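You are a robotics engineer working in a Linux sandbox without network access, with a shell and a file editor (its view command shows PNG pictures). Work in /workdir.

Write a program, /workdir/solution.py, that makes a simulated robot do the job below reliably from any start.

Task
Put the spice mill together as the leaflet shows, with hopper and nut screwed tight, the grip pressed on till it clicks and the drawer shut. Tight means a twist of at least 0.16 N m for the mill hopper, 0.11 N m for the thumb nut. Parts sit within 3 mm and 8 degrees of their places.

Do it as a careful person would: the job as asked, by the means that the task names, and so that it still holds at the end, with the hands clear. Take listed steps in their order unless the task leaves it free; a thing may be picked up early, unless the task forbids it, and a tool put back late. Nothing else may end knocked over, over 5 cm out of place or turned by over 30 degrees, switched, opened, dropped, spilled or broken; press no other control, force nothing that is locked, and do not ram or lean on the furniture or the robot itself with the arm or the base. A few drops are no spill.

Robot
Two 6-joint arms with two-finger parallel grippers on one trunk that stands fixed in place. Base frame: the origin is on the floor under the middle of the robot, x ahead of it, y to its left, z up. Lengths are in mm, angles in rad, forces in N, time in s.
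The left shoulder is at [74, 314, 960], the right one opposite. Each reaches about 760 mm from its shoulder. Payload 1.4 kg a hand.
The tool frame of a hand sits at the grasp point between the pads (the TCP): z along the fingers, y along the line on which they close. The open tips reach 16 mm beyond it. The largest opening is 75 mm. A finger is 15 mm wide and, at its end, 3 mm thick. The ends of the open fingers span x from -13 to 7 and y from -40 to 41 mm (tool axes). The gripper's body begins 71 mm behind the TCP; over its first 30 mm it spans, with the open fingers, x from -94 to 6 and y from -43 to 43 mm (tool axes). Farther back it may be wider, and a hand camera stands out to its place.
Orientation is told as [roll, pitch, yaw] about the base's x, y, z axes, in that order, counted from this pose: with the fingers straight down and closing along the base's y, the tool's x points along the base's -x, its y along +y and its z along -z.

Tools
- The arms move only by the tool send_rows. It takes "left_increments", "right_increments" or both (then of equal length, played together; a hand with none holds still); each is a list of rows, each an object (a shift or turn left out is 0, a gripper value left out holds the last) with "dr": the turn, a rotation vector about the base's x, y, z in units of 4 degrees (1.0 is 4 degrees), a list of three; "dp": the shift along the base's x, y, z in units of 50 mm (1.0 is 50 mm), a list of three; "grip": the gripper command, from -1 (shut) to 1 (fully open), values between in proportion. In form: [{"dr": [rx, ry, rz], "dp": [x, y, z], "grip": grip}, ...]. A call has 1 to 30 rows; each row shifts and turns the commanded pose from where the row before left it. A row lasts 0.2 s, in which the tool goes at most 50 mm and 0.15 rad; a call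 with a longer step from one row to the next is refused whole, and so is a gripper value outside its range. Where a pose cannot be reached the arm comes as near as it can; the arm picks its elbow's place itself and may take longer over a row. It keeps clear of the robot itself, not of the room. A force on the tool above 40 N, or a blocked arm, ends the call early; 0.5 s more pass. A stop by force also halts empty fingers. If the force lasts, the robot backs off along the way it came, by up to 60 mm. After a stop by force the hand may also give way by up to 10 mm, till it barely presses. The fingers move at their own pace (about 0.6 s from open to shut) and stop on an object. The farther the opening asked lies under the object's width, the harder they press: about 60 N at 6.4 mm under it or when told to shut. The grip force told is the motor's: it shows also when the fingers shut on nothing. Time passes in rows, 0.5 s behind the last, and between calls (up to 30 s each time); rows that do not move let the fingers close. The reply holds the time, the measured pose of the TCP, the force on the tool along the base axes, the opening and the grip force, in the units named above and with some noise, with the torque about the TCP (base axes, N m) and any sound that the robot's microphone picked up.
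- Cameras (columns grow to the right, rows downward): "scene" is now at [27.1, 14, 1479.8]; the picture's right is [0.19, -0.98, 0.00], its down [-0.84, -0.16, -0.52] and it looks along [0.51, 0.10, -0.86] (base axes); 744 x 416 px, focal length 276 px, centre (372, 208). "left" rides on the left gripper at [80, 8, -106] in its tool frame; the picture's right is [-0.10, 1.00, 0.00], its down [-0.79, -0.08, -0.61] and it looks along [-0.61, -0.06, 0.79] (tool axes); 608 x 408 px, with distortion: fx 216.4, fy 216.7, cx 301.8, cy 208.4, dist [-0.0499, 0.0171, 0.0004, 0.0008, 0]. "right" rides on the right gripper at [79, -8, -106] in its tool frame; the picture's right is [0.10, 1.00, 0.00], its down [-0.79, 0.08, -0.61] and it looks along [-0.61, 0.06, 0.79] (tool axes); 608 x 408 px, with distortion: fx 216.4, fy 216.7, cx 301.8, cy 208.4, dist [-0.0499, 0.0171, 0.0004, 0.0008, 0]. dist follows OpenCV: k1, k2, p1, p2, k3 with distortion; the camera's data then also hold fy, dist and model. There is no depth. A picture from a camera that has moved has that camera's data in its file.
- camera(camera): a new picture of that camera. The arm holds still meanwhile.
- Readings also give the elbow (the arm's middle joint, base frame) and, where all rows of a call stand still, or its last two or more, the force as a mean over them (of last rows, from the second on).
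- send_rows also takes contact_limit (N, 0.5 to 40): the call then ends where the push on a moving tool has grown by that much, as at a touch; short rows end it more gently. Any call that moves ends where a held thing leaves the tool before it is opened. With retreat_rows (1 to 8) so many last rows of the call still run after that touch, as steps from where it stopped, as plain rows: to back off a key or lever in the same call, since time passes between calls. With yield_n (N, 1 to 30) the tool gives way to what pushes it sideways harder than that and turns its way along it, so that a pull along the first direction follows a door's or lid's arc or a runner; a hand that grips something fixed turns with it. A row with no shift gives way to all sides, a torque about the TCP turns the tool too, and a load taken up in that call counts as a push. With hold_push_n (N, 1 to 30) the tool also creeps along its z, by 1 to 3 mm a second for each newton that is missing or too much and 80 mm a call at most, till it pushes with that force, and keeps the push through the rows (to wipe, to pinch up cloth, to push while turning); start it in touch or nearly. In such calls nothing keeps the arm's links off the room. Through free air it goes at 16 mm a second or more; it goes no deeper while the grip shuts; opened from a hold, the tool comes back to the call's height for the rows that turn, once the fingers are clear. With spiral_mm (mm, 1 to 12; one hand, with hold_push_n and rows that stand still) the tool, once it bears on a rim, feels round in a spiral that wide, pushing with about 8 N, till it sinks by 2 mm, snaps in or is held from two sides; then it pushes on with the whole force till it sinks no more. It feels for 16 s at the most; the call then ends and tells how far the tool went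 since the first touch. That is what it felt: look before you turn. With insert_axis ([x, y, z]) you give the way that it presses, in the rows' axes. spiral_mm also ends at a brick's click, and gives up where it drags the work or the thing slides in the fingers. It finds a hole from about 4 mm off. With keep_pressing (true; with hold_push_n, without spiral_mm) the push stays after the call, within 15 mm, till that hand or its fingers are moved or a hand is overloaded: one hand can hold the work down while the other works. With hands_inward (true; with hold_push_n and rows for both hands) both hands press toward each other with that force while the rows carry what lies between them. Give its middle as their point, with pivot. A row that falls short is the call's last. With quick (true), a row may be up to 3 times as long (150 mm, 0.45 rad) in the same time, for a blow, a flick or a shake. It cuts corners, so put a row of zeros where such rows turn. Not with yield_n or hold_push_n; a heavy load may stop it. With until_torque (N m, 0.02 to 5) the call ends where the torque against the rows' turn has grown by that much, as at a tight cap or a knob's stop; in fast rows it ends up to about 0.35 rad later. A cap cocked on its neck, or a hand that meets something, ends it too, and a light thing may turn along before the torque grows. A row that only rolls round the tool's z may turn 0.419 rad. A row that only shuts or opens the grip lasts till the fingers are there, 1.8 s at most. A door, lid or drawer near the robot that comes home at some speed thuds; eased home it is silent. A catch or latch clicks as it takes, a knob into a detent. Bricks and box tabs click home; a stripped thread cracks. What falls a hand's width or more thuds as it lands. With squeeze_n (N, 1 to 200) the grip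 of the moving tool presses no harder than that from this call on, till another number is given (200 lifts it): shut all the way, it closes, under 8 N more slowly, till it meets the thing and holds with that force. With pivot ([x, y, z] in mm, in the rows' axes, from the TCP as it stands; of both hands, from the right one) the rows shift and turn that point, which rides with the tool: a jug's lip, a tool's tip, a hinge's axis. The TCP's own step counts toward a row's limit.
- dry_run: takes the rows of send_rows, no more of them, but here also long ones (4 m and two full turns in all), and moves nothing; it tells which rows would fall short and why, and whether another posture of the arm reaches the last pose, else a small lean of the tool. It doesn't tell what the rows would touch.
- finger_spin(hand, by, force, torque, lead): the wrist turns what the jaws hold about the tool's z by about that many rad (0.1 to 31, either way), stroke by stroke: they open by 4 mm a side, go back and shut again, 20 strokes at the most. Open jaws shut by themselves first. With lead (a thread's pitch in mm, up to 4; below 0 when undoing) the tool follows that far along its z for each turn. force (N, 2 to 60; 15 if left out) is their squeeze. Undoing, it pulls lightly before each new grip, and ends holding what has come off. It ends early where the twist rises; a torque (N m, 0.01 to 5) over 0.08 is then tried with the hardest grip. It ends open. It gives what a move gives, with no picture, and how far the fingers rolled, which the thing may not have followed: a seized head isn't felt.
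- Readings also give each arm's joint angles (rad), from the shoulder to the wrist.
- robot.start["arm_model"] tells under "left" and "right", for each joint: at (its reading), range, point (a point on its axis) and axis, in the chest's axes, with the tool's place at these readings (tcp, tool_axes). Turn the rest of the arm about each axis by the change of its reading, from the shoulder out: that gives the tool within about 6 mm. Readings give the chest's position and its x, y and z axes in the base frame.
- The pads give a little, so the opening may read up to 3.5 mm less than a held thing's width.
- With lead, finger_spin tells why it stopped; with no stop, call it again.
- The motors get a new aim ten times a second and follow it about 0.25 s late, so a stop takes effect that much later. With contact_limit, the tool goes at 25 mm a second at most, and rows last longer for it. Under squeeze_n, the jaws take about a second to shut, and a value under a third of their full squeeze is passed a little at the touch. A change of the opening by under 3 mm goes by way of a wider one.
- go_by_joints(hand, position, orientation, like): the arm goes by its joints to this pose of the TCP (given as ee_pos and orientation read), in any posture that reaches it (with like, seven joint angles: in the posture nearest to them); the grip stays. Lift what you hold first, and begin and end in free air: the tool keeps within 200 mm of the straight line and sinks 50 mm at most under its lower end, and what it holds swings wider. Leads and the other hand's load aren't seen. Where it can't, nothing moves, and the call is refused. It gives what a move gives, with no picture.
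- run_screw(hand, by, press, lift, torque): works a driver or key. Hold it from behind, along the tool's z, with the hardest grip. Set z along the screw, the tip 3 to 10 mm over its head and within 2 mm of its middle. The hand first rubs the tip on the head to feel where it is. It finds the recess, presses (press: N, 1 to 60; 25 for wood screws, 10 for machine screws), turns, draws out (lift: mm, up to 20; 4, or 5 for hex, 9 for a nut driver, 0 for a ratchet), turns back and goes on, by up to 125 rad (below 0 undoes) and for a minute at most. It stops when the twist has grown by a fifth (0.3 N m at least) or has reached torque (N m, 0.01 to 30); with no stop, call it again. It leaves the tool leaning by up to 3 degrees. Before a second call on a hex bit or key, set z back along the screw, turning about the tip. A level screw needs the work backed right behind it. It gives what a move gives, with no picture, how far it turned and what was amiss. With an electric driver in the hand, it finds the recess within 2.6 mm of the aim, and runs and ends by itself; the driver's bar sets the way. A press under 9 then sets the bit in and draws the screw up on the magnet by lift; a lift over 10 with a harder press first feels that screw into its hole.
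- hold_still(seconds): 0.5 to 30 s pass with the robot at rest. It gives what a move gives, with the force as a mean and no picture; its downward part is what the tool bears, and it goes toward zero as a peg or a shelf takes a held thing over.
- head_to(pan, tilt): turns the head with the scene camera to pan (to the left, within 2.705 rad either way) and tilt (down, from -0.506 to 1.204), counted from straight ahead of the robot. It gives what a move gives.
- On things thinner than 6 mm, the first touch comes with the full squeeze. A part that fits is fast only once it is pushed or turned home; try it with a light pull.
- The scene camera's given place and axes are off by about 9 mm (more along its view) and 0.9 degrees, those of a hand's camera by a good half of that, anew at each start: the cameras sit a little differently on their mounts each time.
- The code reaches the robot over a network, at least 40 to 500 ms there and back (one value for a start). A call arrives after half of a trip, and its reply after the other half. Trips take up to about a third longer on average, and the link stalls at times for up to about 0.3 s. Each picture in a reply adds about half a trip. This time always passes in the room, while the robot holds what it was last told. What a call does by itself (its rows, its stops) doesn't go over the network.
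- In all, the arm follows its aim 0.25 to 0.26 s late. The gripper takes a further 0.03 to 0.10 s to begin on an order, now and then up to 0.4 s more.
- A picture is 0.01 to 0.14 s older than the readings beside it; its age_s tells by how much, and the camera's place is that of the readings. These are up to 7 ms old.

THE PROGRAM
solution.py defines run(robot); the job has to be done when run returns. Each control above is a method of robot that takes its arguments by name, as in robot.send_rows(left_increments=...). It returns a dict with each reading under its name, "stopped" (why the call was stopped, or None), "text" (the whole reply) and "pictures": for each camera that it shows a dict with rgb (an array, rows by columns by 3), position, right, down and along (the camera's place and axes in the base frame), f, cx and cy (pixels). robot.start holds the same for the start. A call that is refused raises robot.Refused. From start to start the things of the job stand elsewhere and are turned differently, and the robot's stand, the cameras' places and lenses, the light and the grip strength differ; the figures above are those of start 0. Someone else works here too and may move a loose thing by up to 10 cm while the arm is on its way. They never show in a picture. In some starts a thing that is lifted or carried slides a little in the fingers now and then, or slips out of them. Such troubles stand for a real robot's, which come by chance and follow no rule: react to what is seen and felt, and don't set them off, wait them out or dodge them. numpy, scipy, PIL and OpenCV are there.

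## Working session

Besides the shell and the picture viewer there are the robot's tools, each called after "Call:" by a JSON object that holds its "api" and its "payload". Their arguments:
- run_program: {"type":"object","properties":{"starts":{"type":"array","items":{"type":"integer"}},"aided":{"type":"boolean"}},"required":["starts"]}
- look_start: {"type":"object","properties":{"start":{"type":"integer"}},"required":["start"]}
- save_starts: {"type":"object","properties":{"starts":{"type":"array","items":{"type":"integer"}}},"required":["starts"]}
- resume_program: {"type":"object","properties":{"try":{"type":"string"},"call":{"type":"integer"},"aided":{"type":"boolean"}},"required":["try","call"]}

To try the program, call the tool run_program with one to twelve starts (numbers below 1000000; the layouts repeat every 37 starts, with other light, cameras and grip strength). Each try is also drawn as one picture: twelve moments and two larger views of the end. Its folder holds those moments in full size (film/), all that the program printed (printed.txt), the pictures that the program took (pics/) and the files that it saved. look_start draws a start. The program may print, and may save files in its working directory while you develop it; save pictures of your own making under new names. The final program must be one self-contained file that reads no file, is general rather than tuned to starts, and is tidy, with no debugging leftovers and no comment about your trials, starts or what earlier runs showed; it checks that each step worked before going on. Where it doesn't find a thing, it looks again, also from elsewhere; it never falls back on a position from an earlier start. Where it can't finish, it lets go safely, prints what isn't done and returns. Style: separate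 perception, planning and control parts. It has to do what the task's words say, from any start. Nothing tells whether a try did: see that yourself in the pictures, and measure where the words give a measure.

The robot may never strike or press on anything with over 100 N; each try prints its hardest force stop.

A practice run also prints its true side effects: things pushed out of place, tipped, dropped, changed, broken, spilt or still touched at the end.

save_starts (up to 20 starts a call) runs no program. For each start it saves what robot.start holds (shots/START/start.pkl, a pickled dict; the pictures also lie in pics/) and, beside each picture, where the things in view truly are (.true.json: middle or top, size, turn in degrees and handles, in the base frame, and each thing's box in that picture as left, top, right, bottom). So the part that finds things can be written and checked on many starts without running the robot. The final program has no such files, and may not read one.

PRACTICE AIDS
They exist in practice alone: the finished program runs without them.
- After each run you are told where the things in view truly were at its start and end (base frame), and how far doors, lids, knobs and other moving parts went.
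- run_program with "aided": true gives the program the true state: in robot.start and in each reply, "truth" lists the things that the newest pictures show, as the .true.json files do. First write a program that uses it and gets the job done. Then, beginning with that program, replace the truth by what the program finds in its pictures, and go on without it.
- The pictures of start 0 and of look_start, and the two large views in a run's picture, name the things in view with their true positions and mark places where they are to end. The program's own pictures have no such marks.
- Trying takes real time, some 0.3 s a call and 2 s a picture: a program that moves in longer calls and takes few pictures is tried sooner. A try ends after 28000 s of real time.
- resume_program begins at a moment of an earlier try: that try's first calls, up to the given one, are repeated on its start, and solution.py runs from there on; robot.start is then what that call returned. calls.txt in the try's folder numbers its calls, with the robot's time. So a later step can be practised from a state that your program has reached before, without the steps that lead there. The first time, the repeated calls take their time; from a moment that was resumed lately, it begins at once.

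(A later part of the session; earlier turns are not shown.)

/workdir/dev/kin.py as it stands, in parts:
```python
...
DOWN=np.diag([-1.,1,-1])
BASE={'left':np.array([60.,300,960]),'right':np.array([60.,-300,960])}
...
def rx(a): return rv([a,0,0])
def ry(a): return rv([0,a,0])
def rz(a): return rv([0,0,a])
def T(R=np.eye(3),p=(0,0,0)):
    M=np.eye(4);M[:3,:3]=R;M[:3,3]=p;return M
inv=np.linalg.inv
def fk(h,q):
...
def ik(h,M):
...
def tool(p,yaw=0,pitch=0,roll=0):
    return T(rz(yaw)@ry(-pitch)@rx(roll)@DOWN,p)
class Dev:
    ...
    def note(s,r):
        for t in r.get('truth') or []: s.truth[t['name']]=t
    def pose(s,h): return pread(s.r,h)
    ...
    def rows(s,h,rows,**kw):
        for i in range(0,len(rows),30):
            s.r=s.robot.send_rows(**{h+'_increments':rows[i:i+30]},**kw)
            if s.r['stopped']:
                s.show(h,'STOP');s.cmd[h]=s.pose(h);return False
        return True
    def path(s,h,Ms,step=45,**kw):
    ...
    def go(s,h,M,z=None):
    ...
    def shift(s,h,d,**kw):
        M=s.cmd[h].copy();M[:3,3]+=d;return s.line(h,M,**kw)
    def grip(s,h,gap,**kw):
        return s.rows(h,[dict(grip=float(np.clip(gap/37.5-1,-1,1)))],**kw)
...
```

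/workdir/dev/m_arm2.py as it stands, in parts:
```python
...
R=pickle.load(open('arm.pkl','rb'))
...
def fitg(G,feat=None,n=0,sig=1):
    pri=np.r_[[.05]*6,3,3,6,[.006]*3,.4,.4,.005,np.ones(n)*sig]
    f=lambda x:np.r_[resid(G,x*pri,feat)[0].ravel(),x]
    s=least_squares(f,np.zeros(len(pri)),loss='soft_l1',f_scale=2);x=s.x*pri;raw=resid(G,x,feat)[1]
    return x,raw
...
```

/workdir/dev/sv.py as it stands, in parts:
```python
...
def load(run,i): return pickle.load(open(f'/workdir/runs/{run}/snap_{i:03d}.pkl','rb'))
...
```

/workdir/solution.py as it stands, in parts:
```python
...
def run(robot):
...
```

```bash
cd /workdir/dev; cat > t1.py <<'EOF'
from m_arm2 import *
for run in('009_start3','009_start13','009_start9','009_start34'):
  for h in('left','right'):
    G=[r for r in R if r['run']==run and r['h']==h]
    D=np.degrees([r['dq'] for r in G]);T=np.array([r['tau'] for r in G])
    E=np.array([r['cmd'][h][:3,3]-r['P'][:3,3] for r in G])
    print(run,h,'dq mean',D.mean(0),'sd',D.std(0),'pos',E.mean(0),E.std(0))
for r in R[:16]: print(np.degrees(r['dq']),r['tau'],r['cmd']['left'][:3,3]-r['P'][:3,3],r['read']['left_ft_force'],r['read']['left_torque'])
cal={}
for run in('009_start3','009_start13','009_start9','009_start34'):
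  for h in('left','right'):
    G=[r for r in R if r['run']==run and r['h']==h and r['q']>0.68]
    x,raw=fitg(G,lambda r,k:k*r['tau'],6,0.01);print(run,h,len(G),raw.std(0)[:3],np.degrees(x[:6]),x[6:9],x[12:15],np.degrees(x[15:]))
    cal[int(run.split('start')[1]),h]=x
pickle.dump(cal,open('cal.pkl','wb'))
EOF
export OMP_NUM_THREADS=1; time python3 t1.py
```

```text
009_start3 left dq mean [ 0.14 -0.1  -0.03 -0.02  0.17  0.05] sd [0.16 0.37 0.36 0.24 0.15 0.26] pos [0.91 1.07 0.76] [1.01 1.1  1.87]
009_start3 right dq mean [-0.06 -0.   -0.13  0.04  0.16  0.21] sd [0.15 0.38 0.3  0.33 0.25 0.27] pos [0.35 0.28 0.63] [1.01 1.07 2.48]
009_start13 left dq mean [ 0.01  0.16 -0.2   0.07 -0.08 -0.16] sd [0.17 0.33 0.36 0.28 0.25 0.25] pos [ 0.41 -0.34 -0.09] [0.98 0.96 2.14]
009_start13 right dq mean [-0.   -0.01 -0.02 -0.03  0.05  0.04] sd [0.12 0.39 0.44 0.32 0.29 0.18] pos [-0.03  0.23  0.14] [1.14 1.33 2.61]
009_start9 left dq mean [ 0.05  0.25 -0.37 -0.01  0.01 -0.03] sd [0.13 0.42 0.59 0.44 0.24 0.23] pos [ 1.11 -0.67 -0.15] [0.94 1.16 3.24]
009_start9 right dq mean [-0.08  0.01 -0.05 -0.14 -0.11 -0.08] sd [0.19 0.4  0.5  0.36 0.18 0.22] pos [ 1.01 -0.26  0.  ] [1.58 1.   2.15]
009_start34 left dq mean [ 0.06 -0.15  0.32 -0.28 -0.07 -0.32] sd [0.16 0.36 0.54 0.34 0.28 0.33] pos [ 0.03  0.48 -0.43] [1.17 0.89 2.07]
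009_start34 right dq mean [ 0.04  0.09 -0.14 -0.04  0.08  0.15] sd [0.21 0.49 0.58 0.4  0.26 0.3 ] pos [0.09 0.84 0.12] [1.54 1.72 2.56]
[-0.07  0.47 -0.52  0.31  0.18  0.26] [ 0.    4.95  4.56 -0.    0.1  -0.  ] [ 1.27 -0.18 -0.04] [0.4, 1.4, 1.0] [0.02, 0.04, 0.01]
[ 0.    0.2  -0.05  0.11  0.14 -0.11] [ 0.    9.21  4.47 -0.1  -0.01 -0.  ] [ 0.04  0.59 -1.04] [1.8, -2.4, 0.6] [0.03, 0.02, -0.01]
[ 0.21  0.15  0.31 -0.33  0.13 -0.14] [ 0.    4.06  4.43 -0.   -0.1   0.  ] [ 0.48  1.28 -1.84] [-0.3, 1.1, -0.6] [0.05, 0.05, -0.02]
[ 0.43  0.49 -0.26  0.05  0.15  0.13] [ 0.    9.02  4.57 -0.01  0.01 -0.  ] [ 2.6   2.83 -2.47] [1.3, 0.3, 1.2] [0.04, 0.06, -0.01]
[ 0.34  0.25 -0.37  0.35  0.14 -0.15] [ 0.    9.18  4.57 -0.01  0.01 -0.  ] [ 1.53  2.66 -0.2 ] [-2.4, 0.8, -1.5] [-0.02, 0.01, -0.02]
[ 0.36 -0.58  0.05  0.1   0.15 -0.29] [ 0.    9.15  4.55 -0.02  0.01  0.  ] [1.41 2.85 4.  ] [1.9, -0.4, 0.5] [0.01, 0.05, -0.01]
[-0.04 -0.39 -0.15  0.35  0.04  0.34] [ 0.    9.1   4.53 -0.04  0.01  0.  ] [-0.28 -0.02  3.49] [-1.6, 1.6, -1.5] [0.02, -0.03, -0.03]
[-0.09 -0.59  0.15 -0.14  0.21  0.2 ] [ 0.    9.1   4.54 -0.03  0.02  0.  ] [ 0.46 -0.35  3.61] [-0.6, 0.4, -0.3] [0.0, 0.02, 0.04]
[-0.02 -0.27 -0.09 -0.11  0.12  0.1 ] [ 0.    6.73  4.49 -0.09 -0.07 -0.  ] [ 0.79 -0.27  1.74] [2.5, -2.1, 1.1] [0.03, -0.01, 0.06]
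[ 0.17  0.06  0.12 -0.19  0.13 -0.28] [ 0.    5.45  4.36 -0.04 -0.09 -0.  ] [ 1.02  0.82 -0.7 ] [1.0, -1.6, 0.8] [0.04, 0.08, 0.03]
[ 0.1   0.18  0.47 -0.46  0.2   0.43] [ 0.    8.6   4.4  -0.09  0.03 -0.  ] [-0.13  1.07 -3.2 ] [1.2, 0.1, 0.0] [-0.02, 0.02, 0.0]
[ 0.04 -0.42  0.11  0.01  0.17 -0.09] [ 0.    6.5   4.5  -0.07 -0.08 -0.  ] [-0.07  0.91  1.87] [-0.2, -0.8, 0.7] [-0.02, -0.01, -0.01]
[ 0.25  0.27 -0.32  0.13  0.16 -0.04] [ 0.    6.56  4.51 -0.06 -0.08 -0.  ] [ 1.58  1.27 -0.01] [-3.1, 1.1, -1.7] [0.02, 0.01, 0.04]
[ 0.34 -0.37  0.15 -0.03  0.16 -0.08] [ 0.    6.55  4.51 -0.07 -0.08 -0.  ] [0.58 2.47 1.43] [-0.3, -0.9, 1.0] [-0.03, -0.01, 0.0]
[ 0.12 -0.06 -0.21  0.09  0.    0.37] [ 0.    6.54  4.5  -0.07 -0.08 -0.  ] [0.46 0.3  1.19] [1.0, -0.7, 0.4] [0.01, -0.01, -0.02]
[-0.   -0.6   0.33 -0.15  0.06 -0.35] [ 0.    6.52  4.5  -0.07 -0.08 -0.  ] [-0.4   0.61  1.79] [0.9, -1.9, 0.9] [0.01, -0.02, 0.02]
009_start3 left 26 [0.64 0.84 0.68] [ 0.55 -2.78  3.63 -2.89 -1.8   1.22] [  1.45   4.21 -12.87] [ 0.38 -0.24  0.  ] [-0.    0.16 -0.21  0.21  0.34  0.  ]
009_start3 right 26 [0.85 0.63 0.92] [ 1.73 -1.48  2.4  -3.09 -2.34  4.61] [3.84 4.58 6.41] [0.26 0.12 0.02] [ 0.    0.09 -0.3   0.48  0.65  0.  ]
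009_start13 left 26 [1.04 0.82 0.93] [-1.5  -2.47  3.48 -3.77  2.63 -1.34] [  1.48   5.52 -13.11] [ 0.82 -0.24 -0.02] [ 0.    0.14 -0.15 -0.41  0.06 -0.  ]
009_start13 right 26 [0.66 1.45 3.1 ] [-0.4  -0.76  0.92 -0.43 -0.03 -2.24] [  1.55   0.88 -11.04] [-0.09 -0.02 -0.  ] [ 0.    0.08 -0.04  0.37 -0.28  0.  ]
009_start9 left 25 [0.75 0.86 0.77] [-0.98 -1.5   2.91 -2.08  1.01 -0.86] [-1.13  1.97  1.73] [ 0.31 -0.22 -0.02] [-0.    0.11 -0.45  0.87  0.45 -0.  ]
009_start9 right 26 [0.88 0.77 0.64] [-0.09  0.63 -0.59  0.56 -0.12  2.42] [ 2.24  7.42 11.43] [-1.89 -0.36 -0.01] [ 0.   -0.03  0.07  0.39  0.19 -0.  ]
009_start34 left 26 [0.83 0.79 0.85] [ 0.97 -0.77  4.98 -0.34 -1.2   4.79] [7.68 2.55 3.2 ] [ 0.16 -0.19  0.01] [-0.    0.07 -0.88  0.71  0.34 -0.  ]
009_start34 right 18 [1.18 0.63 0.81] [-1.   -0.75  0.88 -0.12  1.8  -3.52] [  4.44  10.95 -13.08] [ 0.37  0.48 -0.01] [-0.    0.08  0.04  0.04  1.44 -0.  ]
real	0m10.472s
user	0m10.248s
sys	0m0.060s
```

```bash
cd /workdir/dev; cat > ex.py <<'EOF'
from kin import *
import time
np.set_printoptions(precision=2,suppress=True,linewidth=200)
Z=np.array([0,0,1.]);norm=np.linalg.norm
CAL=pickle.load(open('/workdir/dev/cal.pkl','rb'))
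def tau(h,q):
    a,q2,q3,q4,ph,ps=q;A=rz(a);B=BASE[h];X,Y,Z=np.eye(3)
    s=np.array([20.,0,0]);e=s+ry(q2)@[0,0,264];j4=e+ry(q2+q3-np.pi/2)@[245,0,60];th=q2+q3+q4-np.pi;w=j4+ry(th)@[0,0,-74]
    Rr=ry(th)@rx(ph)@rz(ps)@DOWN
    pts=np.array([B,B+A@s,B+A@e,B+A@j4,B+A@w,B+A@w]);ax=np.array([Z,A@Y,A@Y,A@Y,A@ry(th)@X,A@ry(th)@rx(ph)@Z])
    coms=[(1.0,B+A@(s+e)/2,1),(0.8,B+A@(e+j4)/2,2),(0.4,B+A@(j4+w)/2,3),(0.35,B+A@w,4),(0.7,B+A@(w+Rr@[15,0,60]),5)]
    return np.array([sum(m*9.81e-3*np.cross(c-pts[j],-Z)@ax[j] for m,c,k in coms if k>=j) for j in range(6)])
def sh(M,d):
    N=M.copy();N[:3,3]+=d;return N
def spin(M,c,a):
    return T(rz(a),np.array(c)-rz(a)@c)@M
def radial(h,p): return np.arctan2(p[1]-BASE[h][1],p[0]-BASE[h][0])
def gp(p,yaw,pitch,depth=8):
    M=tool(p,yaw,pitch);M[:3,3]-=depth*M[:3,2];return M
class Cal(Dev):
    def __init__(s,robot,start):
        super().__init__(robot);s.x={h:CAL[start,h] for h in BASE};s.band={h:np.radians([.15,.4,.4,.3,.2,.25]) for h in BASE}
    def off(s,h,q): return s.x[h][:6]+s.x[h][15:]*tau(h,q)
    def q(s,h): return ik(h,s.pose(h))
    def true(s,h): q=s.q(h);return fk(h,q+s.off(h,q))
    def qc(s,h,M): q=ik(h,M);return q-s.off(h,q-s.off(h,q))
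    def c(s,h,M): return fk(h,s.qc(h,M))
    def aim(s,h): q=ik(h,s.cmd[h]);return fk(h,q+s.off(h,q))
    def goto(s,h,M,z=None): return s.go(h,s.c(h,M),z)
    def lin(s,h,M,**kw): return s.path(h,[s.c(h,M)],**kw)
    def lins(s,h,Ms,**kw): return s.path(h,[s.c(h,M) for M in Ms],**kw)
    def settle(s,h,M,n=4,tol=0.3,v=False):
        qt=s.qc(h,M);tl=tol/np.array([450,450,350,240,170,100])
        for i in range(n):
            e=qt-s.q(h);qc=ik(h,s.cmd[h]);lag=qc-s.q(h)
            if v: print('  settle',i,s.true(h)[:3,3]-M[:3,3],np.degrees(e),np.degrees(lag))
            if norm(s.true(h)[:3,3]-M[:3,3])<tol: break
            lead=np.where(np.sign(e)==np.sign(lag),np.maximum(np.abs(lag),0.5*s.band[h]),0.7*s.band[h])*np.sign(e)
            s.path(h,[fk(h,np.where(np.abs(e)>tl,qt+lead,qc))])
        if v: print('  settled',s.true(h)[:3,3]-M[:3,3])
    def snap(s,h,tag=''):
        r=s.robot.camera(camera=h);s.note(r)
        d=dict(pic=r['pictures'][h],cam=h,read={k:v for k,v in s.r.items() if k!='pictures'},truth=dict(s.truth),tag=tag,cmd=dict(s.cmd))
        pickle.dump(d,open('snap_%03d.pkl'%s.n,'wb'));s.n+=1
        return d
    def where(s,name,cam='scene'):
        s.snap(cam,name);t=s.truth[name];print('  #%d'%(s.n-1),name,t['centre'],'yaw',t['yaw'],'tilt',t['tilt'],t['foot_top_z'],{k:v for k,v in t.items() if k not in('name','centre','size','yaw','tilt','foot_top_z')} or '')
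        return np.array(t['centre'])
    def say(s,h,tag=''):
        r=s.r;print(tag,'t',r['time'],s.true(h)[:3,3].round(1),'lag',(s.cmd[h][:3,3]-s.pose(h)[:3,3]).round(1),'F',r[h+'_ft_force'],'M',r[h+'_torque'],'gap',r[h+'_finger_gap'],r[h+'_grip_force'],r['stopped'] or '',{k:v for k,v in r.items() if not k.startswith(('left_','right_','chest','head','stops so','left joints','right joints')) and k not in('text','pictures','truth','time','stopped','arm_model')} or '')
    show=say
    def axis(s):
        t=s.truth['spice mill case'];c=np.array(t['centre']);c[2]=t['foot_top_z'][0]
        return c+rz(np.radians(t['yaw']))@[0,5,0]
    def park(s,h): s.goto(h,tool([250,450 if h=='left' else -450,1000]),z=1000)
    def pick(s,h,name,z,pitch,yaw=None,gap=75,squeeze=40,depth=8):
        c=s.where(name);p=np.r_[c[:2],s.truth[name]['foot_top_z'][0]+z]
        M=gp(p,radial(h,p) if yaw is None else yaw,pitch,depth)
        s.grip(h,gap);s.goto(h,sh(M,[0,0,70]),z=950);s.lin(h,M);s.settle(h,M,v=True)
        s.grip(h,0,squeeze_n=squeeze);s.say(h,'gripped');s.lin(h,sh(M,[0,0,max(60,910-M[2,3])]));c=s.where(name,h)
        return inv(s.true(h))@np.r_[c,1]
EOF
cat > ../solution.py <<'EOF'
import sys; sys.path.insert(0,'/workdir/dev')
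from ex import *
def run(robot):
    D=Cal(robot,13);h='left';P=0.55
    for k in BASE: D.park(k)
    D.snap('scene');A=D.axis();print('axis',A)
    o=D.pick(h,'ring burr',19,P,depth=10)
    yaw=radial(h,A)
    def at(c,o):
        M=tool([0,0,0],yaw,P);M[:3,3]=c-M[:3,:3]@o[:3];return M
    M=at(A+[0,0,88+12+6],o);D.goto(h,M,z=920);D.settle(h,M,v=True)
    D.where('ring burr',h)
    for k in range(12):
        D.shift(h,[0,0,-2.]);D.say(h,'dn')
    D.where('ring burr',h)
    D.grip(h,60);D.lin(h,sh(M,[0,0,40]));D.where('ring burr',h)
    o=D.pick(h,'burr spindle',70,P,gap=40,depth=4)
    M=at(A+[0,0,100+56.5+6],o);D.goto(h,M,z=950);D.settle(h,M,v=True)
    D.where('burr spindle',h)
    for k in range(15):
        D.shift(h,[0,0,-3.]);D.say(h,'dn')
    D.where('burr spindle',h)
    D.grip(h,40);D.lin(h,sh(M,[0,0,40]));D.where('burr spindle',h)
EOF
```

```text
(no output)
```

Call:
{"api": "run_program", "payload": {"starts": [13], "aided": true}}

```text
start 13: the program ran to its end; ended at 98 s after 72 calls; force stops 0; side effects: none; picture: runs/010_start13/film.png
truly, at the start (base frame, mm): spice mill case middle [469.0, 31.0, 796.0], turned -90.0 degrees; spice drawer middle [333.0, -90.0, 774.0], turned -77.0 degrees; ring burr middle [457.0, 233.0, 764.0], turned -117.0 degrees; burr spindle middle [514.0, 191.0, 814.0], turned -90.0 degrees; hopper cover middle [367.0, 203.0, 762.0], turned -85.0 degrees; thrust collar middle [320.0, 313.0, 757.0], turned 155.0 degrees; mill crank middle [535.0, -211.0, 766.0], turned -113.0 degrees; mill hopper middle [420.0, 314.0, 777.0], turned -167.0 degrees; thumb nut middle [493.0, -129.0, 762.0], turned -92.0 degrees; crank grip middle [404.0, -273.0, 771.0], turned -76.0 degrees; pastry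 board middle [424.0, 31.0, 753.0], turned -90.0 degrees
truly, at the end (base frame, mm): spice mill case middle [469.0, 31.0, 796.0], turned -90.0 degrees; spice drawer middle [333.0, -90.0, 774.0], turned -77.0 degrees; ring burr middle [474.0, 30.0, 840.0], turned -140.0 degrees; burr spindle middle [474.0, 31.0, 876.0], turned -118.0 degrees; hopper cover middle [367.0, 203.0, 762.0], turned -85.0 degrees; thrust collar middle [320.0, 313.0, 757.0], turned 155.0 degrees; mill crank middle [535.0, -211.0, 766.0], turned -113.0 degrees; mill hopper middle [420.0, 314.0, 777.0], turned -167.0 degrees; thumb nut middle [493.0, -129.0, 762.0], turned -92.0 degrees; crank grip middle [404.0, -273.0, 771.0], turned -76.0 degrees; pastry board middle [424.0, 31.0, 753.0], turned -90.0 degrees; mill leaflet middle [730.0, 19.0, 873.0], turned -89.0 degrees
ettled [-0.73 -0.14 -0.95]
gripped t 63.1 [510.  191.  830.3] lag [-1.3  0.8 -2.7] F [1.4, -1.1, -0.6] M [-0.01, -0.04, 0.02] gap 9.0 36.1  
  #7 burr spindle [511.0, 192.0, 890.0] yaw -90.0 tilt 1 [833.0, 947.0] 
  settle 0 [-1.17 -0.67 -0.33] [ 0.05 -0.02  0.02 -0.17  0.27  0.03] [ 0.05 -0.02  0.02 -0.17  0.27  0.03]
  settle 1 [-0.8   0.35 -3.32] [ 0.1  -0.31 -0.11 -0.04 -0.28 -0.16] [ 0.17 -0.31 -0.11 -0.22 -0.01 -0.16]
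  settle 2 [ 0.34  1.95 -2.55] [-0.23 -0.26 -0.03 -0.12  0.04  0.02] [-0.05 -0.57 -0.23 -0.29 -0.06  0.02]
  settle 3 [ 0.44 -0.52  2.39] [ 0.04  0.11  0.29 -0.18 -0.05  0.  ] [-0.04 -0.46  0.09 -0.47 -0.15  0.  ]
  settled [-1.33 -0.63 -1.76]
  #8 burr spindle [473.0, 27.0, 911.0] yaw -109.0 tilt 0 [855.0, 968.0] 
dn t 75.3 [469.2  28.9 924.9] lag [ 2.4  0.4 -1.6] F [-0.6, 1.4, -0.4] M [-0.03, -0.01, -0.03] gap 9.0 36.6  
dn t 76.7 [470.9  29.8 919.6] lag [ 0.7 -0.5  0.7] F [-1.3, 1.0, 0.2] M [0.0, 0.0, 0.04] gap 9.0 36.2  
dn t 77.9 [470.4  31.1 916.7] lag [ 1.2 -1.7  0.6] F [-2.4, 0.7, -0.8] M [-0.04, -0.02, 0.01] gap 9.0 36.4  
dn t 79.2 [469.6  29.2 915.5] lag [ 1.9  0.2 -1.1] F [3.2, -1.7, 0.8] M [0.01, 0.05, -0.04] gap 9.0 36.6  
dn t 80.4 [470.2  31.2 911.3] lag [ 1.2 -1.7  0.1] F [2.8, -1.4, 0.3] M [0.06, 0.03, 0.02] gap 9.0 36.3  
dn t 81.6 [470.8  31.  908.6] lag [ 0.5 -1.5 -0.2] F [2.1, -1.4, 0.6] M [0.01, 0.06, 0.02] gap 9.0 35.9  
dn t 83.3 [469.7  30.4 904.8] lag [ 1.6 -0.9  0.6] F [-0.8, -0.2, -0.2] M [0.02, 0.0, -0.03] gap 9.0 36.0  
dn t 84.5 [470.4  30.8 903.3] lag [ 0.9 -1.3 -0.9] F [-1.3, 1.2, -0.9] M [-0.03, -0.04, 0.0] gap 9.0 36.8  
dn t 85.7 [470.3  30.5 900.5] lag [ 0.9 -0.9 -1. ] F [1.5, -0.1, 1.2] M [0.01, 0.08, -0.01] gap 9.0 36.9  
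dn t 86.8 [470.5  30.7 900.1] lag [ 0.7 -1.1 -3.6] F [-0.3, 0.8, 1.9] M [0.01, 0.07, -0.01] gap 9.0 36.4  
dn t 88.1 [470.1  30.4 900. ] lag [ 1.  -0.8 -6.5] F [0.2, 0.3, 3.5] M [0.08, 0.11, -0.01] gap 9.0 36.6  
dn t 89.3 [471.5  30.9 899.6] lag [-0.4 -1.3 -9. ] F [-3.0, 3.2, 3.6] M [0.08, 0.02, 0.05] gap 9.0 36.4  
dn t 90.5 [471.2  29.  900.2] lag [ -0.1   0.6 -12.5] F [0.9, 0.0, 6.5] M [0.1, 0.14, 0.0] gap 9.0 36.6  
dn t 91.7 [471.8  28.9 899.7] lag [ -0.7   0.7 -15. ] F [0.5, 1.3, 5.7] M [0.06, 0.09, -0.04] gap 9.0 35.9  
dn t 92.8 [473.5  28.1 899.5] lag [ -2.5   1.5 -17.7] F [-1.4, 1.4, 5.6] M [0.09, 0.12, 0.01] gap 9.0 35.9  
  #9 burr spindle [476.0, 27.0, 884.0] yaw -109.0 tilt 3 [827.0, 942.0] 
  #10 burr spindle [474.0, 31.0, 876.0] yaw -118.0 tilt 0 [820.0, 933.0]
```

```bash
cd /workdir; head -48 runs/010_start13/printed.txt; head -30 runs/010_start13/calls.txt; python3 dev/sv.py v/a.png 3 0.8 full 010_start13:2,3,4,5,8,9
```

```text
axis [474.  31. 752.]
  #1 ring burr [457.0, 233.0, 764.0] yaw -117.0 tilt 0 [752.0, 776.0] 
  settle 0 [ 0.55 -1.24  1.41] [ 0.09  0.22 -0.03  0.07  0.12 -0.19] [ 0.09  0.22 -0.03  0.07  0.12 -0.19]
  settle 1 [-0.48 -1.2   0.44] [ 0.11  0.21 -0.34  0.39  0.11 -0.21] [ 0.2   0.42 -0.34  0.39  0.24 -0.4 ]
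  settle 2 [-0.76  0.   -0.64] [-0.06 -0.05 -0.05 -0.06  0.18 -0.01] [ 0.15  0.37 -0.39  0.33  0.41 -0.41]
  settle 3 [-0.56 -0.9   0.13] [ 0.27  0.07 -0.04 -0.07 -0.33 -0.1 ] [ 0.17 -0.21 -0.39  0.32  0.08 -0.5 ]
  settled [ 1.83 -0.67  0.65]
gripped t 20.1 [453.7 233.4 780.1] lag [ 0.7  1.1 -0.6] F [-0.7, -0.4, -0.4] M [-0.01, -0.03, 0.03] gap 41.0 40.3  
  #2 ring burr [446.0, 235.0, 891.0] yaw -117.0 tilt 2 [878.0, 904.0] 
  settle 0 [-3.6   0.15 -1.91] [ 0.19 -0.02 -0.16 -0.55  0.02 -0.24] [ 0.19 -0.02 -0.16 -0.55  0.02 -0.24]
  settle 1 [-1.07  1.4  -1.52] [-0.13 -0.23  0.24 -0.64  0.2   0.09] [ 0.06 -0.23  0.04 -1.19  0.2  -0.16]
  settle 2 [-0.14 -0.52 -1.56] [ 0.14 -0.24  0.06  0.06 -0.24  0.06] [ 0.04 -0.46  0.26 -1.13 -0.04 -0.19]
  settle 3 [-0.36  0.21 -2.56] [ 0.01 -0.14 -0.36  0.44  0.    0.08] [ 0.08 -0.6  -0.1  -0.75 -0.1  -0.17]
  settled [-2.79  2.58 -3.42]
  #3 ring burr [471.0, 31.0, 853.0] yaw -140.0 tilt 2 [841.0, 866.0] 
dn t 32.1 [470.8  31.9 870.7] lag [ 3.4 -2.   6.5] F [0.5, -0.7, -0.9] M [-0.01, -0.03, 0.04] gap 41.0 39.4  
dn t 33.3 [470.3  32.4 869.3] lag [ 3.9 -2.5  5.9] F [0.9, -0.5, -0.8] M [-0.02, 0.0, 0.03] gap 41.0 39.8  
dn t 34.5 [471.2  31.5 869.4] lag [ 3.  -1.6  3.8] F [0.8, -0.7, -1.4] M [-0.01, 0.03, 0.03] gap 41.0 39.3  
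dn t 35.7 [471.   31.9 868.7] lag [ 3.2 -2.   2.6] F [0.1, -0.6, -1.3] M [0.02, 0.05, 0.02] gap 41.0 39.5  
dn t 37.0 [471.3  31.9 867.7] lag [ 2.8 -2.   1.6] F [0.2, -1.3, -0.7] M [-0.01, 0.0, -0.03] gap 41.0 39.7  
dn t 38.2 [471.7  31.7 867.5] lag [ 2.4 -1.8 -0.2] F [0.6, 0.5, -0.5] M [-0.01, 0.0, 0.03] gap 41.0 39.5  
dn t 39.4 [472.5  31.1 866.7] lag [ 1.5 -1.2 -1.3] F [-0.5, 0.4, 1.3] M [0.0, 0.05, -0.02] gap 41.0 40.0  
dn t 40.7 [472.   31.9 864.6] lag [ 2.  -1.9 -1.2] F [0.5, -0.4, -0.3] M [0.02, -0.02, -0.02] gap 41.0 39.7  
dn t 41.9 [471.9  32.1 862.5] lag [ 2.1 -2.1 -1. ] F [-0.1, 0.1, -1.3] M [0.01, 0.03, 0.03] gap 41.0 39.3  
dn t 43.1 [471.6  31.4 859. ] lag [ 2.3 -1.4  0.4] F [0.3, 0.0, -0.5] M [0.04, 0.01, 0.0] gap 41.0 39.5  
dn t 44.3 [471.9  32.1 857.5] lag [ 2. -2. -0.] F [0.0, 0.2, -0.1] M [0.03, 0.0, 0.04] gap 41.0 39.9  
dn t 45.6 [472.4  31.3 856.5] lag [ 1.5 -1.2 -1. ] F [0.2, 0.5, 0.9] M [-0.03, 0.03, 0.01] gap 41.0 40.1  
  #4 ring burr [474.0, 30.0, 840.0] yaw -140.0 tilt 1 [828.0, 853.0] 
  #5 ring burr [474.0, 30.0, 840.0] yaw -140.0 tilt 0 [828.0, 852.0] 
  #6 burr spindle [514.0, 191.0, 814.0] yaw -90.0 tilt 0 [758.0, 871.0] 
  settle 0 [0.95 0.4  2.6 ] [-0.08  0.11  0.52 -0.66 -0.03 -0.16] [-0.08  0.11  0.52 -0.66 -0.03 -0.16]
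  settle 1 [-0.03  0.75 -0.22] [-0.08  0.06 -0.19  0.21 -0.03 -0.06] [-0.17  0.26  0.33 -0.45 -0.03 -0.06]
  settle 2 [-0.21 -0.26  0.03] [ 0.05 -0.02  0.08 -0.15 -0.09 -0.18] [-0.11  0.24 -0.2   0.06 -0.09 -0.18]
  settle 3 [ 0.59  1.03 -0.15] [-0.17 -0.03 -0.02  0.13  0.07 -0.08] [-0.07  0.23  0.26 -0.08  0.07 -0.26]
  settled [-0.73 -0.14 -0.95]
gripped t 63.1 [510.  191.  830.3] lag [-1.3  0.8 -2.7] F [1.4, -1.1, -0.6] M [-0.01, -0.04, 0.02] gap 9.0 36.1  
  #7 burr spindle [511.0, 192.0, 890.0] yaw -90.0 tilt 1 [833.0, 947.0] 
  settle 0 [-1.17 -0.67 -0.33] [ 0.05 -0.02  0.02 -0.17  0.27  0.03] [ 0.05 -0.02  0.02 -0.17  0.27  0.03]
  settle 1 [-0.8   0.35 -3.32] [ 0.1  -0.31 -0.11 -0.04 -0.28 -0.16] [ 0.17 -0.31 -0.11 -0.22 -0.01 -0.16]
  settle 2 [ 0.34  1.95 -2.55] [-0.23 -0.26 -0.03 -0.12  0.04  0.02] [-0.05 -0.57 -0.23 -0.29 -0.06  0.02]
  settle 3 [ 0.44 -0.52  2.39] [ 0.04  0.11  0.29 -0.18 -0.05  0.  ] [-0.04 -0.46  0.09 -0.47 -0.15  0.  ]
  settled [-1.33 -0.63 -1.76]
  #8 burr spindle [473.0, 27.0, 911.0] yaw -109.0 tilt 0 [855.0, 968.0] 
dn t 75.3 [469.2  28.9 924.9] lag [ 2.4  0.4 -1.6] F [-0.6, 1.4, -0.4] M [-0.03, -0.01, -0.03] gap 9.0 36.6  
dn t 76.7 [470.9  29.8 919.6] lag [ 0.7 -0.5  0.7] F [-1.3, 1.0, 0.2] M [0.0, 0.0, 0.04] gap 9.0 36.2  
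dn t 77.9 [470.4  31.1 916.7] lag [ 1.2 -1.7  0.6] F [-2.4, 0.7, -0.8] M [-0.04, -0.02, 0.01] gap 9.0 36.4  
dn t 79.2 [469.6  29.2 915.5] lag [ 1.9  0.2 -1.1] F [3.2, -1.7, 0.8] M [0.01, 0.05, -0.04] gap 9.0 36.6  
dn t 80.4 [470.2  31.2 911.3] lag [ 1.2 -1.7  0.1] F [2.8, -1.4, 0.3] M [0.06, 0.03, 0.02] gap 9.0 36.3  
1 1.5 s send_rows
2 5.7 s send_rows
3 6.2 s camera
4 6.9 s camera
5 8.3 s send_rows
6 11.9 s send_rows
7 13.3 s send_rows
8 14.5 s send_rows
9 15.7 s send_rows
10 16.9 s send_rows
11 18.1 s send_rows
12 20.1 s send_rows
13 21.7 s send_rows
14 22.2 s camera
15 25.3 s send_rows
16 26.5 s send_rows
17 27.8 s send_rows
18 28.9 s send_rows
19 30.1 s send_rows
20 30.7 s camera
21 32.1 s send_rows
22 33.3 s send_rows
23 34.5 s send_rows
24 35.7 s send_rows
25 37.0 s send_rows
26 38.2 s send_rows
27 39.4 s send_rows
28 40.7 s send_rows
29 41.9 s send_rows
30 43.1 s send_rows
```

View /workdir/v/a.png

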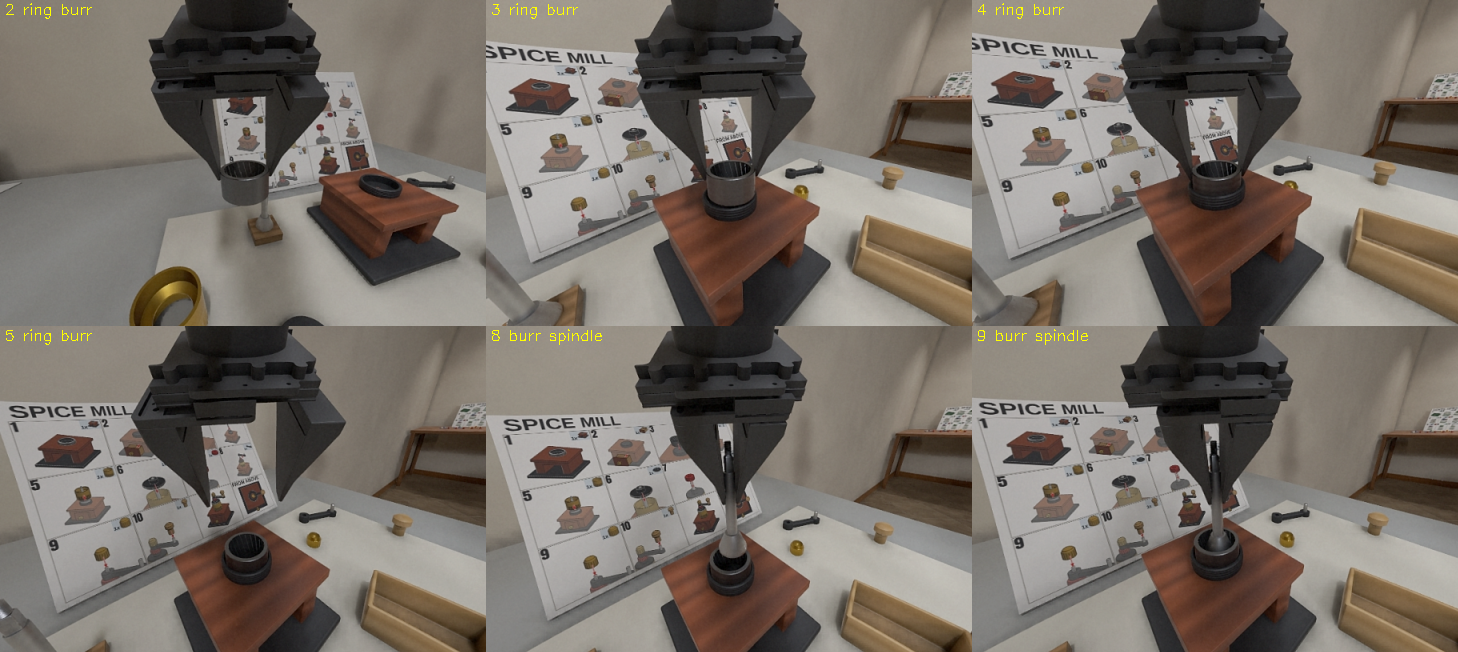

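```bash
cd /workdir; cat > solution.py <<'EOF'
import sys; sys.path.insert(0,'/workdir/dev')
from ex import *
def run(robot):
    D=Cal(robot,13);h='left';P=0.55
    D.snap('scene');A=D.axis();print('axis',A)
    def lag(tag): print(tag,D.r['time'],np.degrees(ik(h,D.cmd[h])-D.q(h)),D.cmd[h][:3,3]-D.pose(h)[:3,3])
    D.shift(h,[0,0,30]);lag('moved')
    for k in range(6): D.r=robot.hold_still(seconds=0.5 if k<4 else 3);lag('hold')
    for k in range(5): D.rows(h,[{}]);lag('zero')
    D.shift(h,[0,20,0]);lag('moved')
    for k in range(3): D.r=robot.hold_still(seconds=0.5);lag('hold')
    D.shift(h,[0,-20,0],step=2);lag('moved slow')
    for k in range(3): D.r=robot.hold_still(seconds=0.5);lag('hold')
    for j in range(6):
        for k in range(4):
            q=ik(h,D.cmd[h]);q[j]+=np.radians(0.2);D.path(h,[fk(h,q)]);lag('j%d'%j)
    print(D.r['text'])
EOF
```

```text
(no output)
```

Call:
{"api": "resume_program", "payload": {"try": "010_start13", "call": 72, "aided": true}}

```text
start 13: the program ran to its end; ended at 162 s after 45 calls; force stops 0; side effects: none; picture: runs/011_start13/film.png
truly, at the start (base frame, mm): spice mill case middle [469.0, 31.0, 796.0], turned -90.0 degrees; spice drawer middle [333.0, -90.0, 774.0], turned -77.0 degrees; ring burr middle [457.0, 233.0, 764.0], turned -117.0 degrees; burr spindle middle [514.0, 191.0, 814.0], turned -90.0 degrees; hopper cover middle [367.0, 203.0, 762.0], turned -85.0 degrees; thrust collar middle [320.0, 313.0, 757.0], turned 155.0 degrees; mill crank middle [535.0, -211.0, 766.0], turned -113.0 degrees; mill hopper middle [420.0, 314.0, 777.0], turned -167.0 degrees; thumb nut middle [493.0, -129.0, 762.0], turned -92.0 degrees; crank grip middle [404.0, -273.0, 771.0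], turned -76.0 degrees; pastry board middle [424.0, 31.0, 753.0], turned -90.0 degrees
truly, at the end (base frame, mm): spice mill case middle [469.0, 31.0, 796.0], turned -90.0 degrees; spice drawer middle [333.0, -90.0, 774.0], turned -77.0 degrees; ring burr middle [474.0, 30.0, 840.0], turned -140.0 degrees; burr spindle middle [474.0, 31.0, 876.0], turned -118.0 degrees; hopper cover middle [367.0, 203.0, 762.0], turned -85.0 degrees; thrust collar middle [320.0, 313.0, 757.0], turned 155.0 degrees; mill crank middle [535.0, -211.0, 766.0], turned -113.0 degrees; mill hopper middle [420.0, 314.0, 777.0], turned -167.0 degrees; thumb nut middle [493.0, -129.0, 762.0], turned -92.0 degrees; crank grip middle [404.0, -273.0, 771.0], turned -76.0 degrees; pastry board middle [424.0, 31.0, 753.0], turned -90.0 degrees; mill leaflet middle [730.0, 19.0, 873.0], turned -89.0 degrees
 -0.32  0.56  0.24] [-1.1 -0.2 -7.4]
hold 132.7 [-0.26  0.44  0.73 -0.32  0.56  0.24] [-1.1 -0.2 -7.4]
j0 133.9 [-0.15  0.41  0.78 -0.33  0.58  0.27] [-0.68  0.63 -7.4 ]
j0 135.1 [-0.09  0.39  0.99 -0.52  0.14  0.09] [-0.97  0.06 -8.1 ]
j0 136.3 [ 0.06  0.45  1.05 -0.65  0.16  0.13] [ 0.03  0.99 -8.8 ]
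j0 137.5 [-0.01  0.14  1.4  -0.9   0.3  -0.04] [-0.26  1.13 -7.9 ]
j1 138.7 [-0.06  0.45  1.22 -0.71  0.32  0.01] [-0.47  0.77 -9.63]
j1 139.9 [ 0.09  0.22  1.51 -1.09  0.09 -0.03] [ 0.22  1.11 -8.85]
j1 141.1 [ 0.23  0.37  1.37 -0.9   0.05 -0.1 ] [ 0.61  2.16 -9.58]
j1 142.4 [-0.    0.09  1.43 -1.12  0.07 -0.11] [-0.01  0.31 -7.41]
j2 143.6 [ 0.    0.17  1.72 -1.16  0.09 -0.06] [-0.59  0.76 -9.53]
j2 144.9 [ 0.02  0.2   1.13 -0.7   0.18 -0.02] [-0.38  1.02 -7.15]
j2 146.1 [ 0.07  0.15  1.17 -0.88  0.22 -0.08] [ 0.43  1.27 -6.66]
j2 147.3 [-0.07  0.22  1.44 -0.79  0.37 -0.  ] [-1.06  1.23 -8.88]
j3 148.5 [ 0.01  0.07  1.5  -1.2   0.07 -0.18] [ 0.04  0.45 -7.52]
j3 149.7 [-0.02  0.16  1.41 -0.94  0.22 -0.11] [-0.46  0.97 -8.05]
j3 150.9 [-0.02  0.23  0.91 -0.48  0.25 -0.06] [-0.57  1.09 -6.39]
j3 152.2 [ 0.04  0.08  1.15 -0.6   0.09 -0.17] [-0.87  1.42 -6.32]
j4 153.4 [ 0.14  0.12  1.13 -0.74  0.18 -0.05] [ 0.24  1.91 -6.35]
j4 154.7 [-0.06  0.12  1.25 -0.92  0.37 -0.08] [-0.05  0.8  -6.87]
j4 155.9 [-0.12  0.16  1.15 -0.86  0.6  -0.02] [ 0.06  0.79 -6.69]
j4 157.1 [ 0.03  0.16  1.2  -0.86  0.07 -0.21] [-0.14  0.78 -6.91]
j5 158.3 [ 0.03  0.18  1.16 -0.85  0.07 -0.01] [-0.11  0.65 -6.9 ]
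j5 159.6 [-0.06  0.18  1.08 -0.81  0.16  0.01] [-0.29  0.12 -6.5 ]
j5 160.8 [-0.03  0.17  1.15 -0.86  0.15  0.19] [-0.27  0.18 -6.69]
j5 162.1 [-0.03  0.17  1.15 -0.86  0.15  0.39] [-0.34  0.05 -6.68]
time: 162.1
left_ee_pos: [468.4, 46.8, 987.7]
left_orientation: [-0.048, -0.461, -0.503]
left_ft_force: [0.1, -0.6, 0.6]
left_torque: [-0.02, -0.01, -0.02]
left_finger_gap: 40.0
left_grip_force: 0.0
left_joint angles: [0.541, 0.576, 0.0, 1.073, 1.03, 1.541, 0.033]
left_elbow: [200.0, 215.8, 1180.9]
right_ee_pos: [252.2, -451.0, 1000.7]
right_orientation: [-0.005, 0.01, 0.045]
right_ft_force: [-0.1, 0.5, 0.1]
right_torque: [-0.02, -0.01, 0.01]
right_finger_gap: 74.9
right_grip_force: 0.0
right_joint angles: [-0.559, 0.033, 0.0, 1.71, 1.403, 1.58, -0.604]
right_elbow: [84.2, -315.1, 1223.8]
left joints allow a turn about the tool's z of: [2.094, -2.094]
chest position: [0.1, 0.0, 960.2]
chest axes: [[1.0, 0.0, 0.0], [0.0, 1.0, 0.0], [0.0, 0.0, 1.0]]
head pan, tilt: [0.073, 1.115]
```

```bash
cd /workdir; head -24 runs/011_start13/printed.txt
```

```text
axis [474.  31. 752.]
moved 99.3 [-0.03  0.7   0.63 -0.3  -0.04 -0.01] [-0.5 -0.1 -8.9]
hold 100.8 [-0.03  0.69  0.63 -0.29  0.01  0.09] [-0.5  0.  -8.8]
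hold 102.3 [-0.03  0.69  0.63 -0.29  0.01  0.09] [-0.5  0.  -8.8]
hold 103.8 [-0.02  0.67  0.66 -0.3   0.01  0.08] [-0.5  0.1 -8.8]
hold 105.5 [-0.02  0.68  0.63 -0.28  0.01  0.08] [-0.5  0.1 -8.7]
hold 109.5 [-0.02  0.68  0.63 -0.28  0.01  0.08] [-0.5  0.1 -8.7]
hold 113.5 [-0.01  0.66  0.65 -0.28  0.    0.07] [-0.5  0.2 -8.7]
zero 114.7 [ 0.    0.69  0.58 -0.24  0.    0.06] [-0.4  0.2 -8.6]
zero 115.9 [ 0.    0.69  0.58 -0.24  0.    0.06] [-0.4  0.2 -8.6]
zero 117.1 [ 0.    0.69  0.58 -0.24  0.    0.06] [-0.4  0.2 -8.6]
zero 118.2 [ 0.    0.69  0.58 -0.24  0.    0.06] [-0.4  0.2 -8.6]
zero 119.5 [ 0.    0.69  0.58 -0.24  0.    0.06] [-0.4  0.2 -8.6]
moved 120.7 [ 0.23 -0.3   0.81 -0.55 -0.13 -0.35] [ 0.3  1.9 -1.5]
hold 122.2 [ 0.24 -0.27  0.72 -0.49 -0.14 -0.36] [ 0.4  1.9 -1.3]
hold 123.7 [ 0.23 -0.25  0.7  -0.48 -0.13 -0.35] [ 0.4  1.8 -1.3]
hold 125.2 [ 0.23 -0.25  0.7  -0.48 -0.13 -0.35] [ 0.4  1.8 -1.3]
moved slow 128.2 [-0.25  0.47  0.66 -0.27  0.56  0.23] [-1.  -0.2 -7.3]
hold 129.6 [-0.26  0.44  0.73 -0.32  0.56  0.24] [-1.1 -0.2 -7.4]
hold 131.2 [-0.26  0.44  0.73 -0.32  0.56  0.24] [-1.1 -0.2 -7.4]
hold 132.7 [-0.26  0.44  0.73 -0.32  0.56  0.24] [-1.1 -0.2 -7.4]
j0 133.9 [-0.15  0.41  0.78 -0.33  0.58  0.27] [-0.68  0.63 -7.4 ]
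j0 135.1 [-0.09  0.39  0.99 -0.52  0.14  0.09] [-0.97  0.06 -8.1 ]
j0 136.3 [ 0.06  0.45  1.05 -0.65  0.16  0.13] [ 0.03  0.99 -8.8 ]
```

```bash
cd /workdir; cat >> dev/ex.py <<'EOF'
    def save(s,tag): pickle.dump((s.cmd,s.truth),open('/workdir/dev/st_%s.pkl'%tag,'wb'))
    def load(s,tag): s.cmd,s.truth=pickle.load(open('/workdir/dev/st_%s.pkl'%tag,'rb'))
def at(c,o,yaw,P):
    M=tool([0,0,0],yaw,P);M[:3,3]=c-M[:3,:3]@o[:3];return M
EOF
cat > dev/t2.py <<'EOF'
from ex import *
for d in (400,450,500,550,600):
  for z in (866,932):
    s=''
    for P in (0,0.2,0.4,0.55,0.7,0.8):
        ys=[y for y in np.arange(0,2.2,0.02) if ok('left',gp([60+d,300,z],y,P,6),0.06)]
        s+='  P%.2f: %s'%(P,'%4.0f..%4.0f'%(np.degrees(min(ys)),np.degrees(max(ys))) if ys else '   -      ')
    print(d,z,s)
EOF
cd dev; python3 t2.py
cat > ../solution.py <<'EOF'
import sys; sys.path.insert(0,'/workdir/dev')
from ex import *
def run(robot):
    D=Cal(robot,13);h='left';P=0.55
    D.cmd[h][2,3]+=5
    D.snap('scene');A=D.axis();print('axis',A)
    D.goto(h,tool([380,250,1000],0,P))
    o=D.pick(h,'mill hopper',38,P,depth=4)
    yaw=radial(h,A)+0.6
    M=at(A+[0,0,181+25+10],o,yaw,P);D.goto(h,M,z=985);D.settle(h,M,n=1)
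    c=D.where('mill hopper',h)
    M=at(A+[0,0,88+25+3],o,yaw,P);D.lin(h,M);D.settle(h,M,n=1);c=D.where('mill hopper',h)
    for k in range(5):
        D.shift(h,[0,0,-3.]);D.say(h,'dn')
    D.where('mill hopper',h)
    for k in range(4):
        M=D.aim(h);D.lins(h,[spin(M,A,-0.1*i) for i in(1,2,3)]);D.say(h,'turn');D.where('mill hopper',h)
    D.save('hop')
EOF
```

```text
400 866   P0.00:    0.. 119  P0.20:    0.. 115  P0.40:    0.. 109  P0.55:    0.. 103  P0.70:    0..  99  P0.80:    0..  94
400 932   P0.00:    0.. 119  P0.20:    0.. 115  P0.40:    0.. 105  P0.55:    0..  97  P0.70:    0..  92  P0.80:    0..  88
450 866   P0.00:    0.. 119  P0.20:    0.. 115  P0.40:    0.. 109  P0.55:    0.. 103  P0.70:    0..  96  P0.80:    0..  93
450 932   P0.00:   79.. 119  P0.20:    0..  97  P0.40:    0..  89  P0.55:    0..  87  P0.70:    0..  85  P0.80:    0..  84
500 866   P0.00:   84.. 118  P0.20:    0.. 100  P0.40:    0..  89  P0.55:    0..  87  P0.70:    0..  86  P0.80:    0..  85
500 932   P0.00:    -        P0.20:    -        P0.40:    0..  66  P0.55:    0..  73  P0.70:    0..  76  P0.80:    0..  77
550 866   P0.00:    -        P0.20:    -        P0.40:    0..  38  P0.55:    0..  60  P0.70:    0..  68  P0.80:    0..  70
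550 932   P0.00:    -        P0.20:    -        P0.40:    -        P0.55:    0..  42  P0.70:    0..  57  P0.80:    0..  62
600 866   P0.00:    -        P0.20:    -        P0.40:    -        P0.55:    0..  11  P0.70:    0..  45  P0.80:    0..  52
600 932   P0.00:    -        P0.20:    -        P0.40:    -        P0.55:    -        P0.70:    0..  30  P0.80:    0..  42
```

Call:
{"api": "resume_program", "payload": {"try": "010_start13", "call": 72, "aided": true}}

```text
start 13: the program ran to its end; ended at 141 s after 33 calls; force stops 0; side effects: mill hopper is still touched; picture: runs/012_start13/film.png
truly, at the start (base frame, mm): spice mill case middle [469.0, 31.0, 796.0], turned -90.0 degrees; spice drawer middle [333.0, -90.0, 774.0], turned -77.0 degrees; ring burr middle [457.0, 233.0, 764.0], turned -117.0 degrees; burr spindle middle [514.0, 191.0, 814.0], turned -90.0 degrees; hopper cover middle [367.0, 203.0, 762.0], turned -85.0 degrees; thrust collar middle [320.0, 313.0, 757.0], turned 155.0 degrees; mill crank middle [535.0, -211.0, 766.0], turned -113.0 degrees; mill hopper middle [420.0, 314.0, 777.0], turned -167.0 degrees; thumb nut middle [493.0, -129.0, 762.0], turned -92.0 degrees; crank grip middle [404.0, -273.0, 771.0], turned -76.0 degrees; pastry board middle [424.0, 31.0, 753.0], turned -90.0 degrees
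truly, at the end (base frame, mm): spice mill case middle [469.0, 31.0, 796.0], turned -90.0 degrees; spice drawer middle [333.0, -90.0, 774.0], turned -77.0 degrees; burr spindle middle [474.0, 31.0, 876.0], turned -118.0 degrees; hopper cover middle [367.0, 203.0, 762.0], turned -85.0 degrees; thrust collar middle [320.0, 312.0, 757.0], turned 155.0 degrees; mill crank middle [535.0, -211.0, 766.0], turned -113.0 degrees; mill hopper middle [474.0, 31.0, 859.0], turned 126.0 degrees; thumb nut middle [493.0, -129.0, 762.0], turned -92.0 degrees; crank grip middle [405.0, -273.0, 771.0], turned -76.0 degrees; pastry board middle [424.0, 31.0, 753.0], turned -90.0 degrees; mill leaflet middle [730.0, 19.0, 873.0], turned -89.0 degrees
axis [474.  31. 752.]
  #1 mill hopper [420.0, 314.0, 777.0] yaw -167.0 tilt 0 [752.0, 802.0] 
  settle 0 [ 1.43 -0.19  4.41] [ 0.    0.81 -0.05 -0.16  0.05 -0.11] [ 0.    0.81 -0.05 -0.16  0.05 -0.11]
  settle 1 [ 0.75  0.12 -0.29] [-0.06 -0.13  0.01  0.25  0.09 -0.05] [-0.06  0.69 -0.19  0.1   0.09 -0.05]
  settle 2 [ 1.39 -0.19  1.81] [ 0.    0.25  0.03  0.09  0.05 -0.11] [-0.07 -0.03 -0.17  0.24  0.05 -0.11]
  settle 3 [ 1.05 -0.09  1.16] [-0.02  0.22 -0.21  0.47  0.06 -0.09] [-0.09  0.5  -0.41  0.71  0.06 -0.09]
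  settled [-0.77 -0.64 -0.61]
gripped t 113.4 [417.5 313.  792.8] lag [-0.9  0.4 -1.6] F [0.4, -0.2, -0.2] M [0.03, 0.03, -0.01] gap 56.9 40.7  
  #2 mill hopper [410.0, 314.0, 889.0] yaw -166.0 tilt 2 [863.0, 914.0] 
  #3 mill hopper [473.0, 32.0, 963.0] yaw -167.0 tilt 1 [937.0, 988.0] 
  #4 mill hopper [475.0, 31.0, 863.0] yaw -167.0 tilt 1 [838.0, 889.0] 
dn t 126.3 [473.2  30.7 877.7] lag [3.7 0.5 4.2] F [-0.2, 0.2, -1.6] M [0.0, -0.01, -0.04] gap 56.9 39.7  
dn t 127.5 [473.   31.3 875.9] lag [ 3.9 -0.1  3. ] F [-0.9, 1.5, -0.3] M [-0.44, -0.01, -0.02] gap 56.5 39.8  
dn t 128.8 [472.9  31.  875.8] lag [4.  0.2 0.1] F [-1.5, -0.1, 1.1] M [-0.27, 0.04, -0.02] gap 56.9 39.4  
dn t 129.9 [472.6  30.5 875.8] lag [ 4.3  0.7 -2.9] F [2.0, -1.1, 2.7] M [0.03, 0.23, -0.02] gap 56.9 39.6  
dn t 131.1 [472.9  31.  875.7] lag [ 4.   0.2 -5.8] F [-0.2, -1.9, 2.6] M [-0.01, 0.09, 0.06] gap 56.9 39.8  
  #5 mill hopper [474.0, 31.0, 859.0] yaw -167.0 tilt 0 [834.0, 884.0] 
turn t 133.4 [472.9  31.7 875.4] lag [ 3.9 -1.3 -5.5] F [-4.1, 2.4, 2.2] M [-0.4, -0.21, 0.08] gap 56.9 40.0  
  #6 mill hopper [474.0, 31.0, 859.0] yaw 177.0 tilt 0 [834.0, 884.0] 
turn t 135.7 [473.3  32.6 875.3] lag [ 3.2 -2.9 -5.3] F [-0.7, 0.4, 2.9] M [0.01, 0.19, 0.05] gap 56.9 39.8  
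  #7 mill hopper [474.0, 31.0, 859.0] yaw 160.0 tilt 0 [834.0, 884.0] 
turn t 138.1 [473.6  32.8 874.8] lag [ 2.3 -3.7 -4.6] F [-1.1, 1.0, 0.9] M [0.08, 0.15, 0.01] gap 56.9 39.9  
  #8 mill hopper [474.0, 31.0, 859.0] yaw 143.0 tilt 0 [834.0, 884.0] 
turn t 140.5 [473.9  32.2 874.7] lag [ 1.4 -3.6 -4.5] F [-0.4, 1.0, 1.3] M [0.08, -0.1, 0.1] gap 56.9 40.1  
  #9 mill hopper [474.0, 31.0, 859.0] yaw 126.0 tilt 0 [834.0, 884.0]
```

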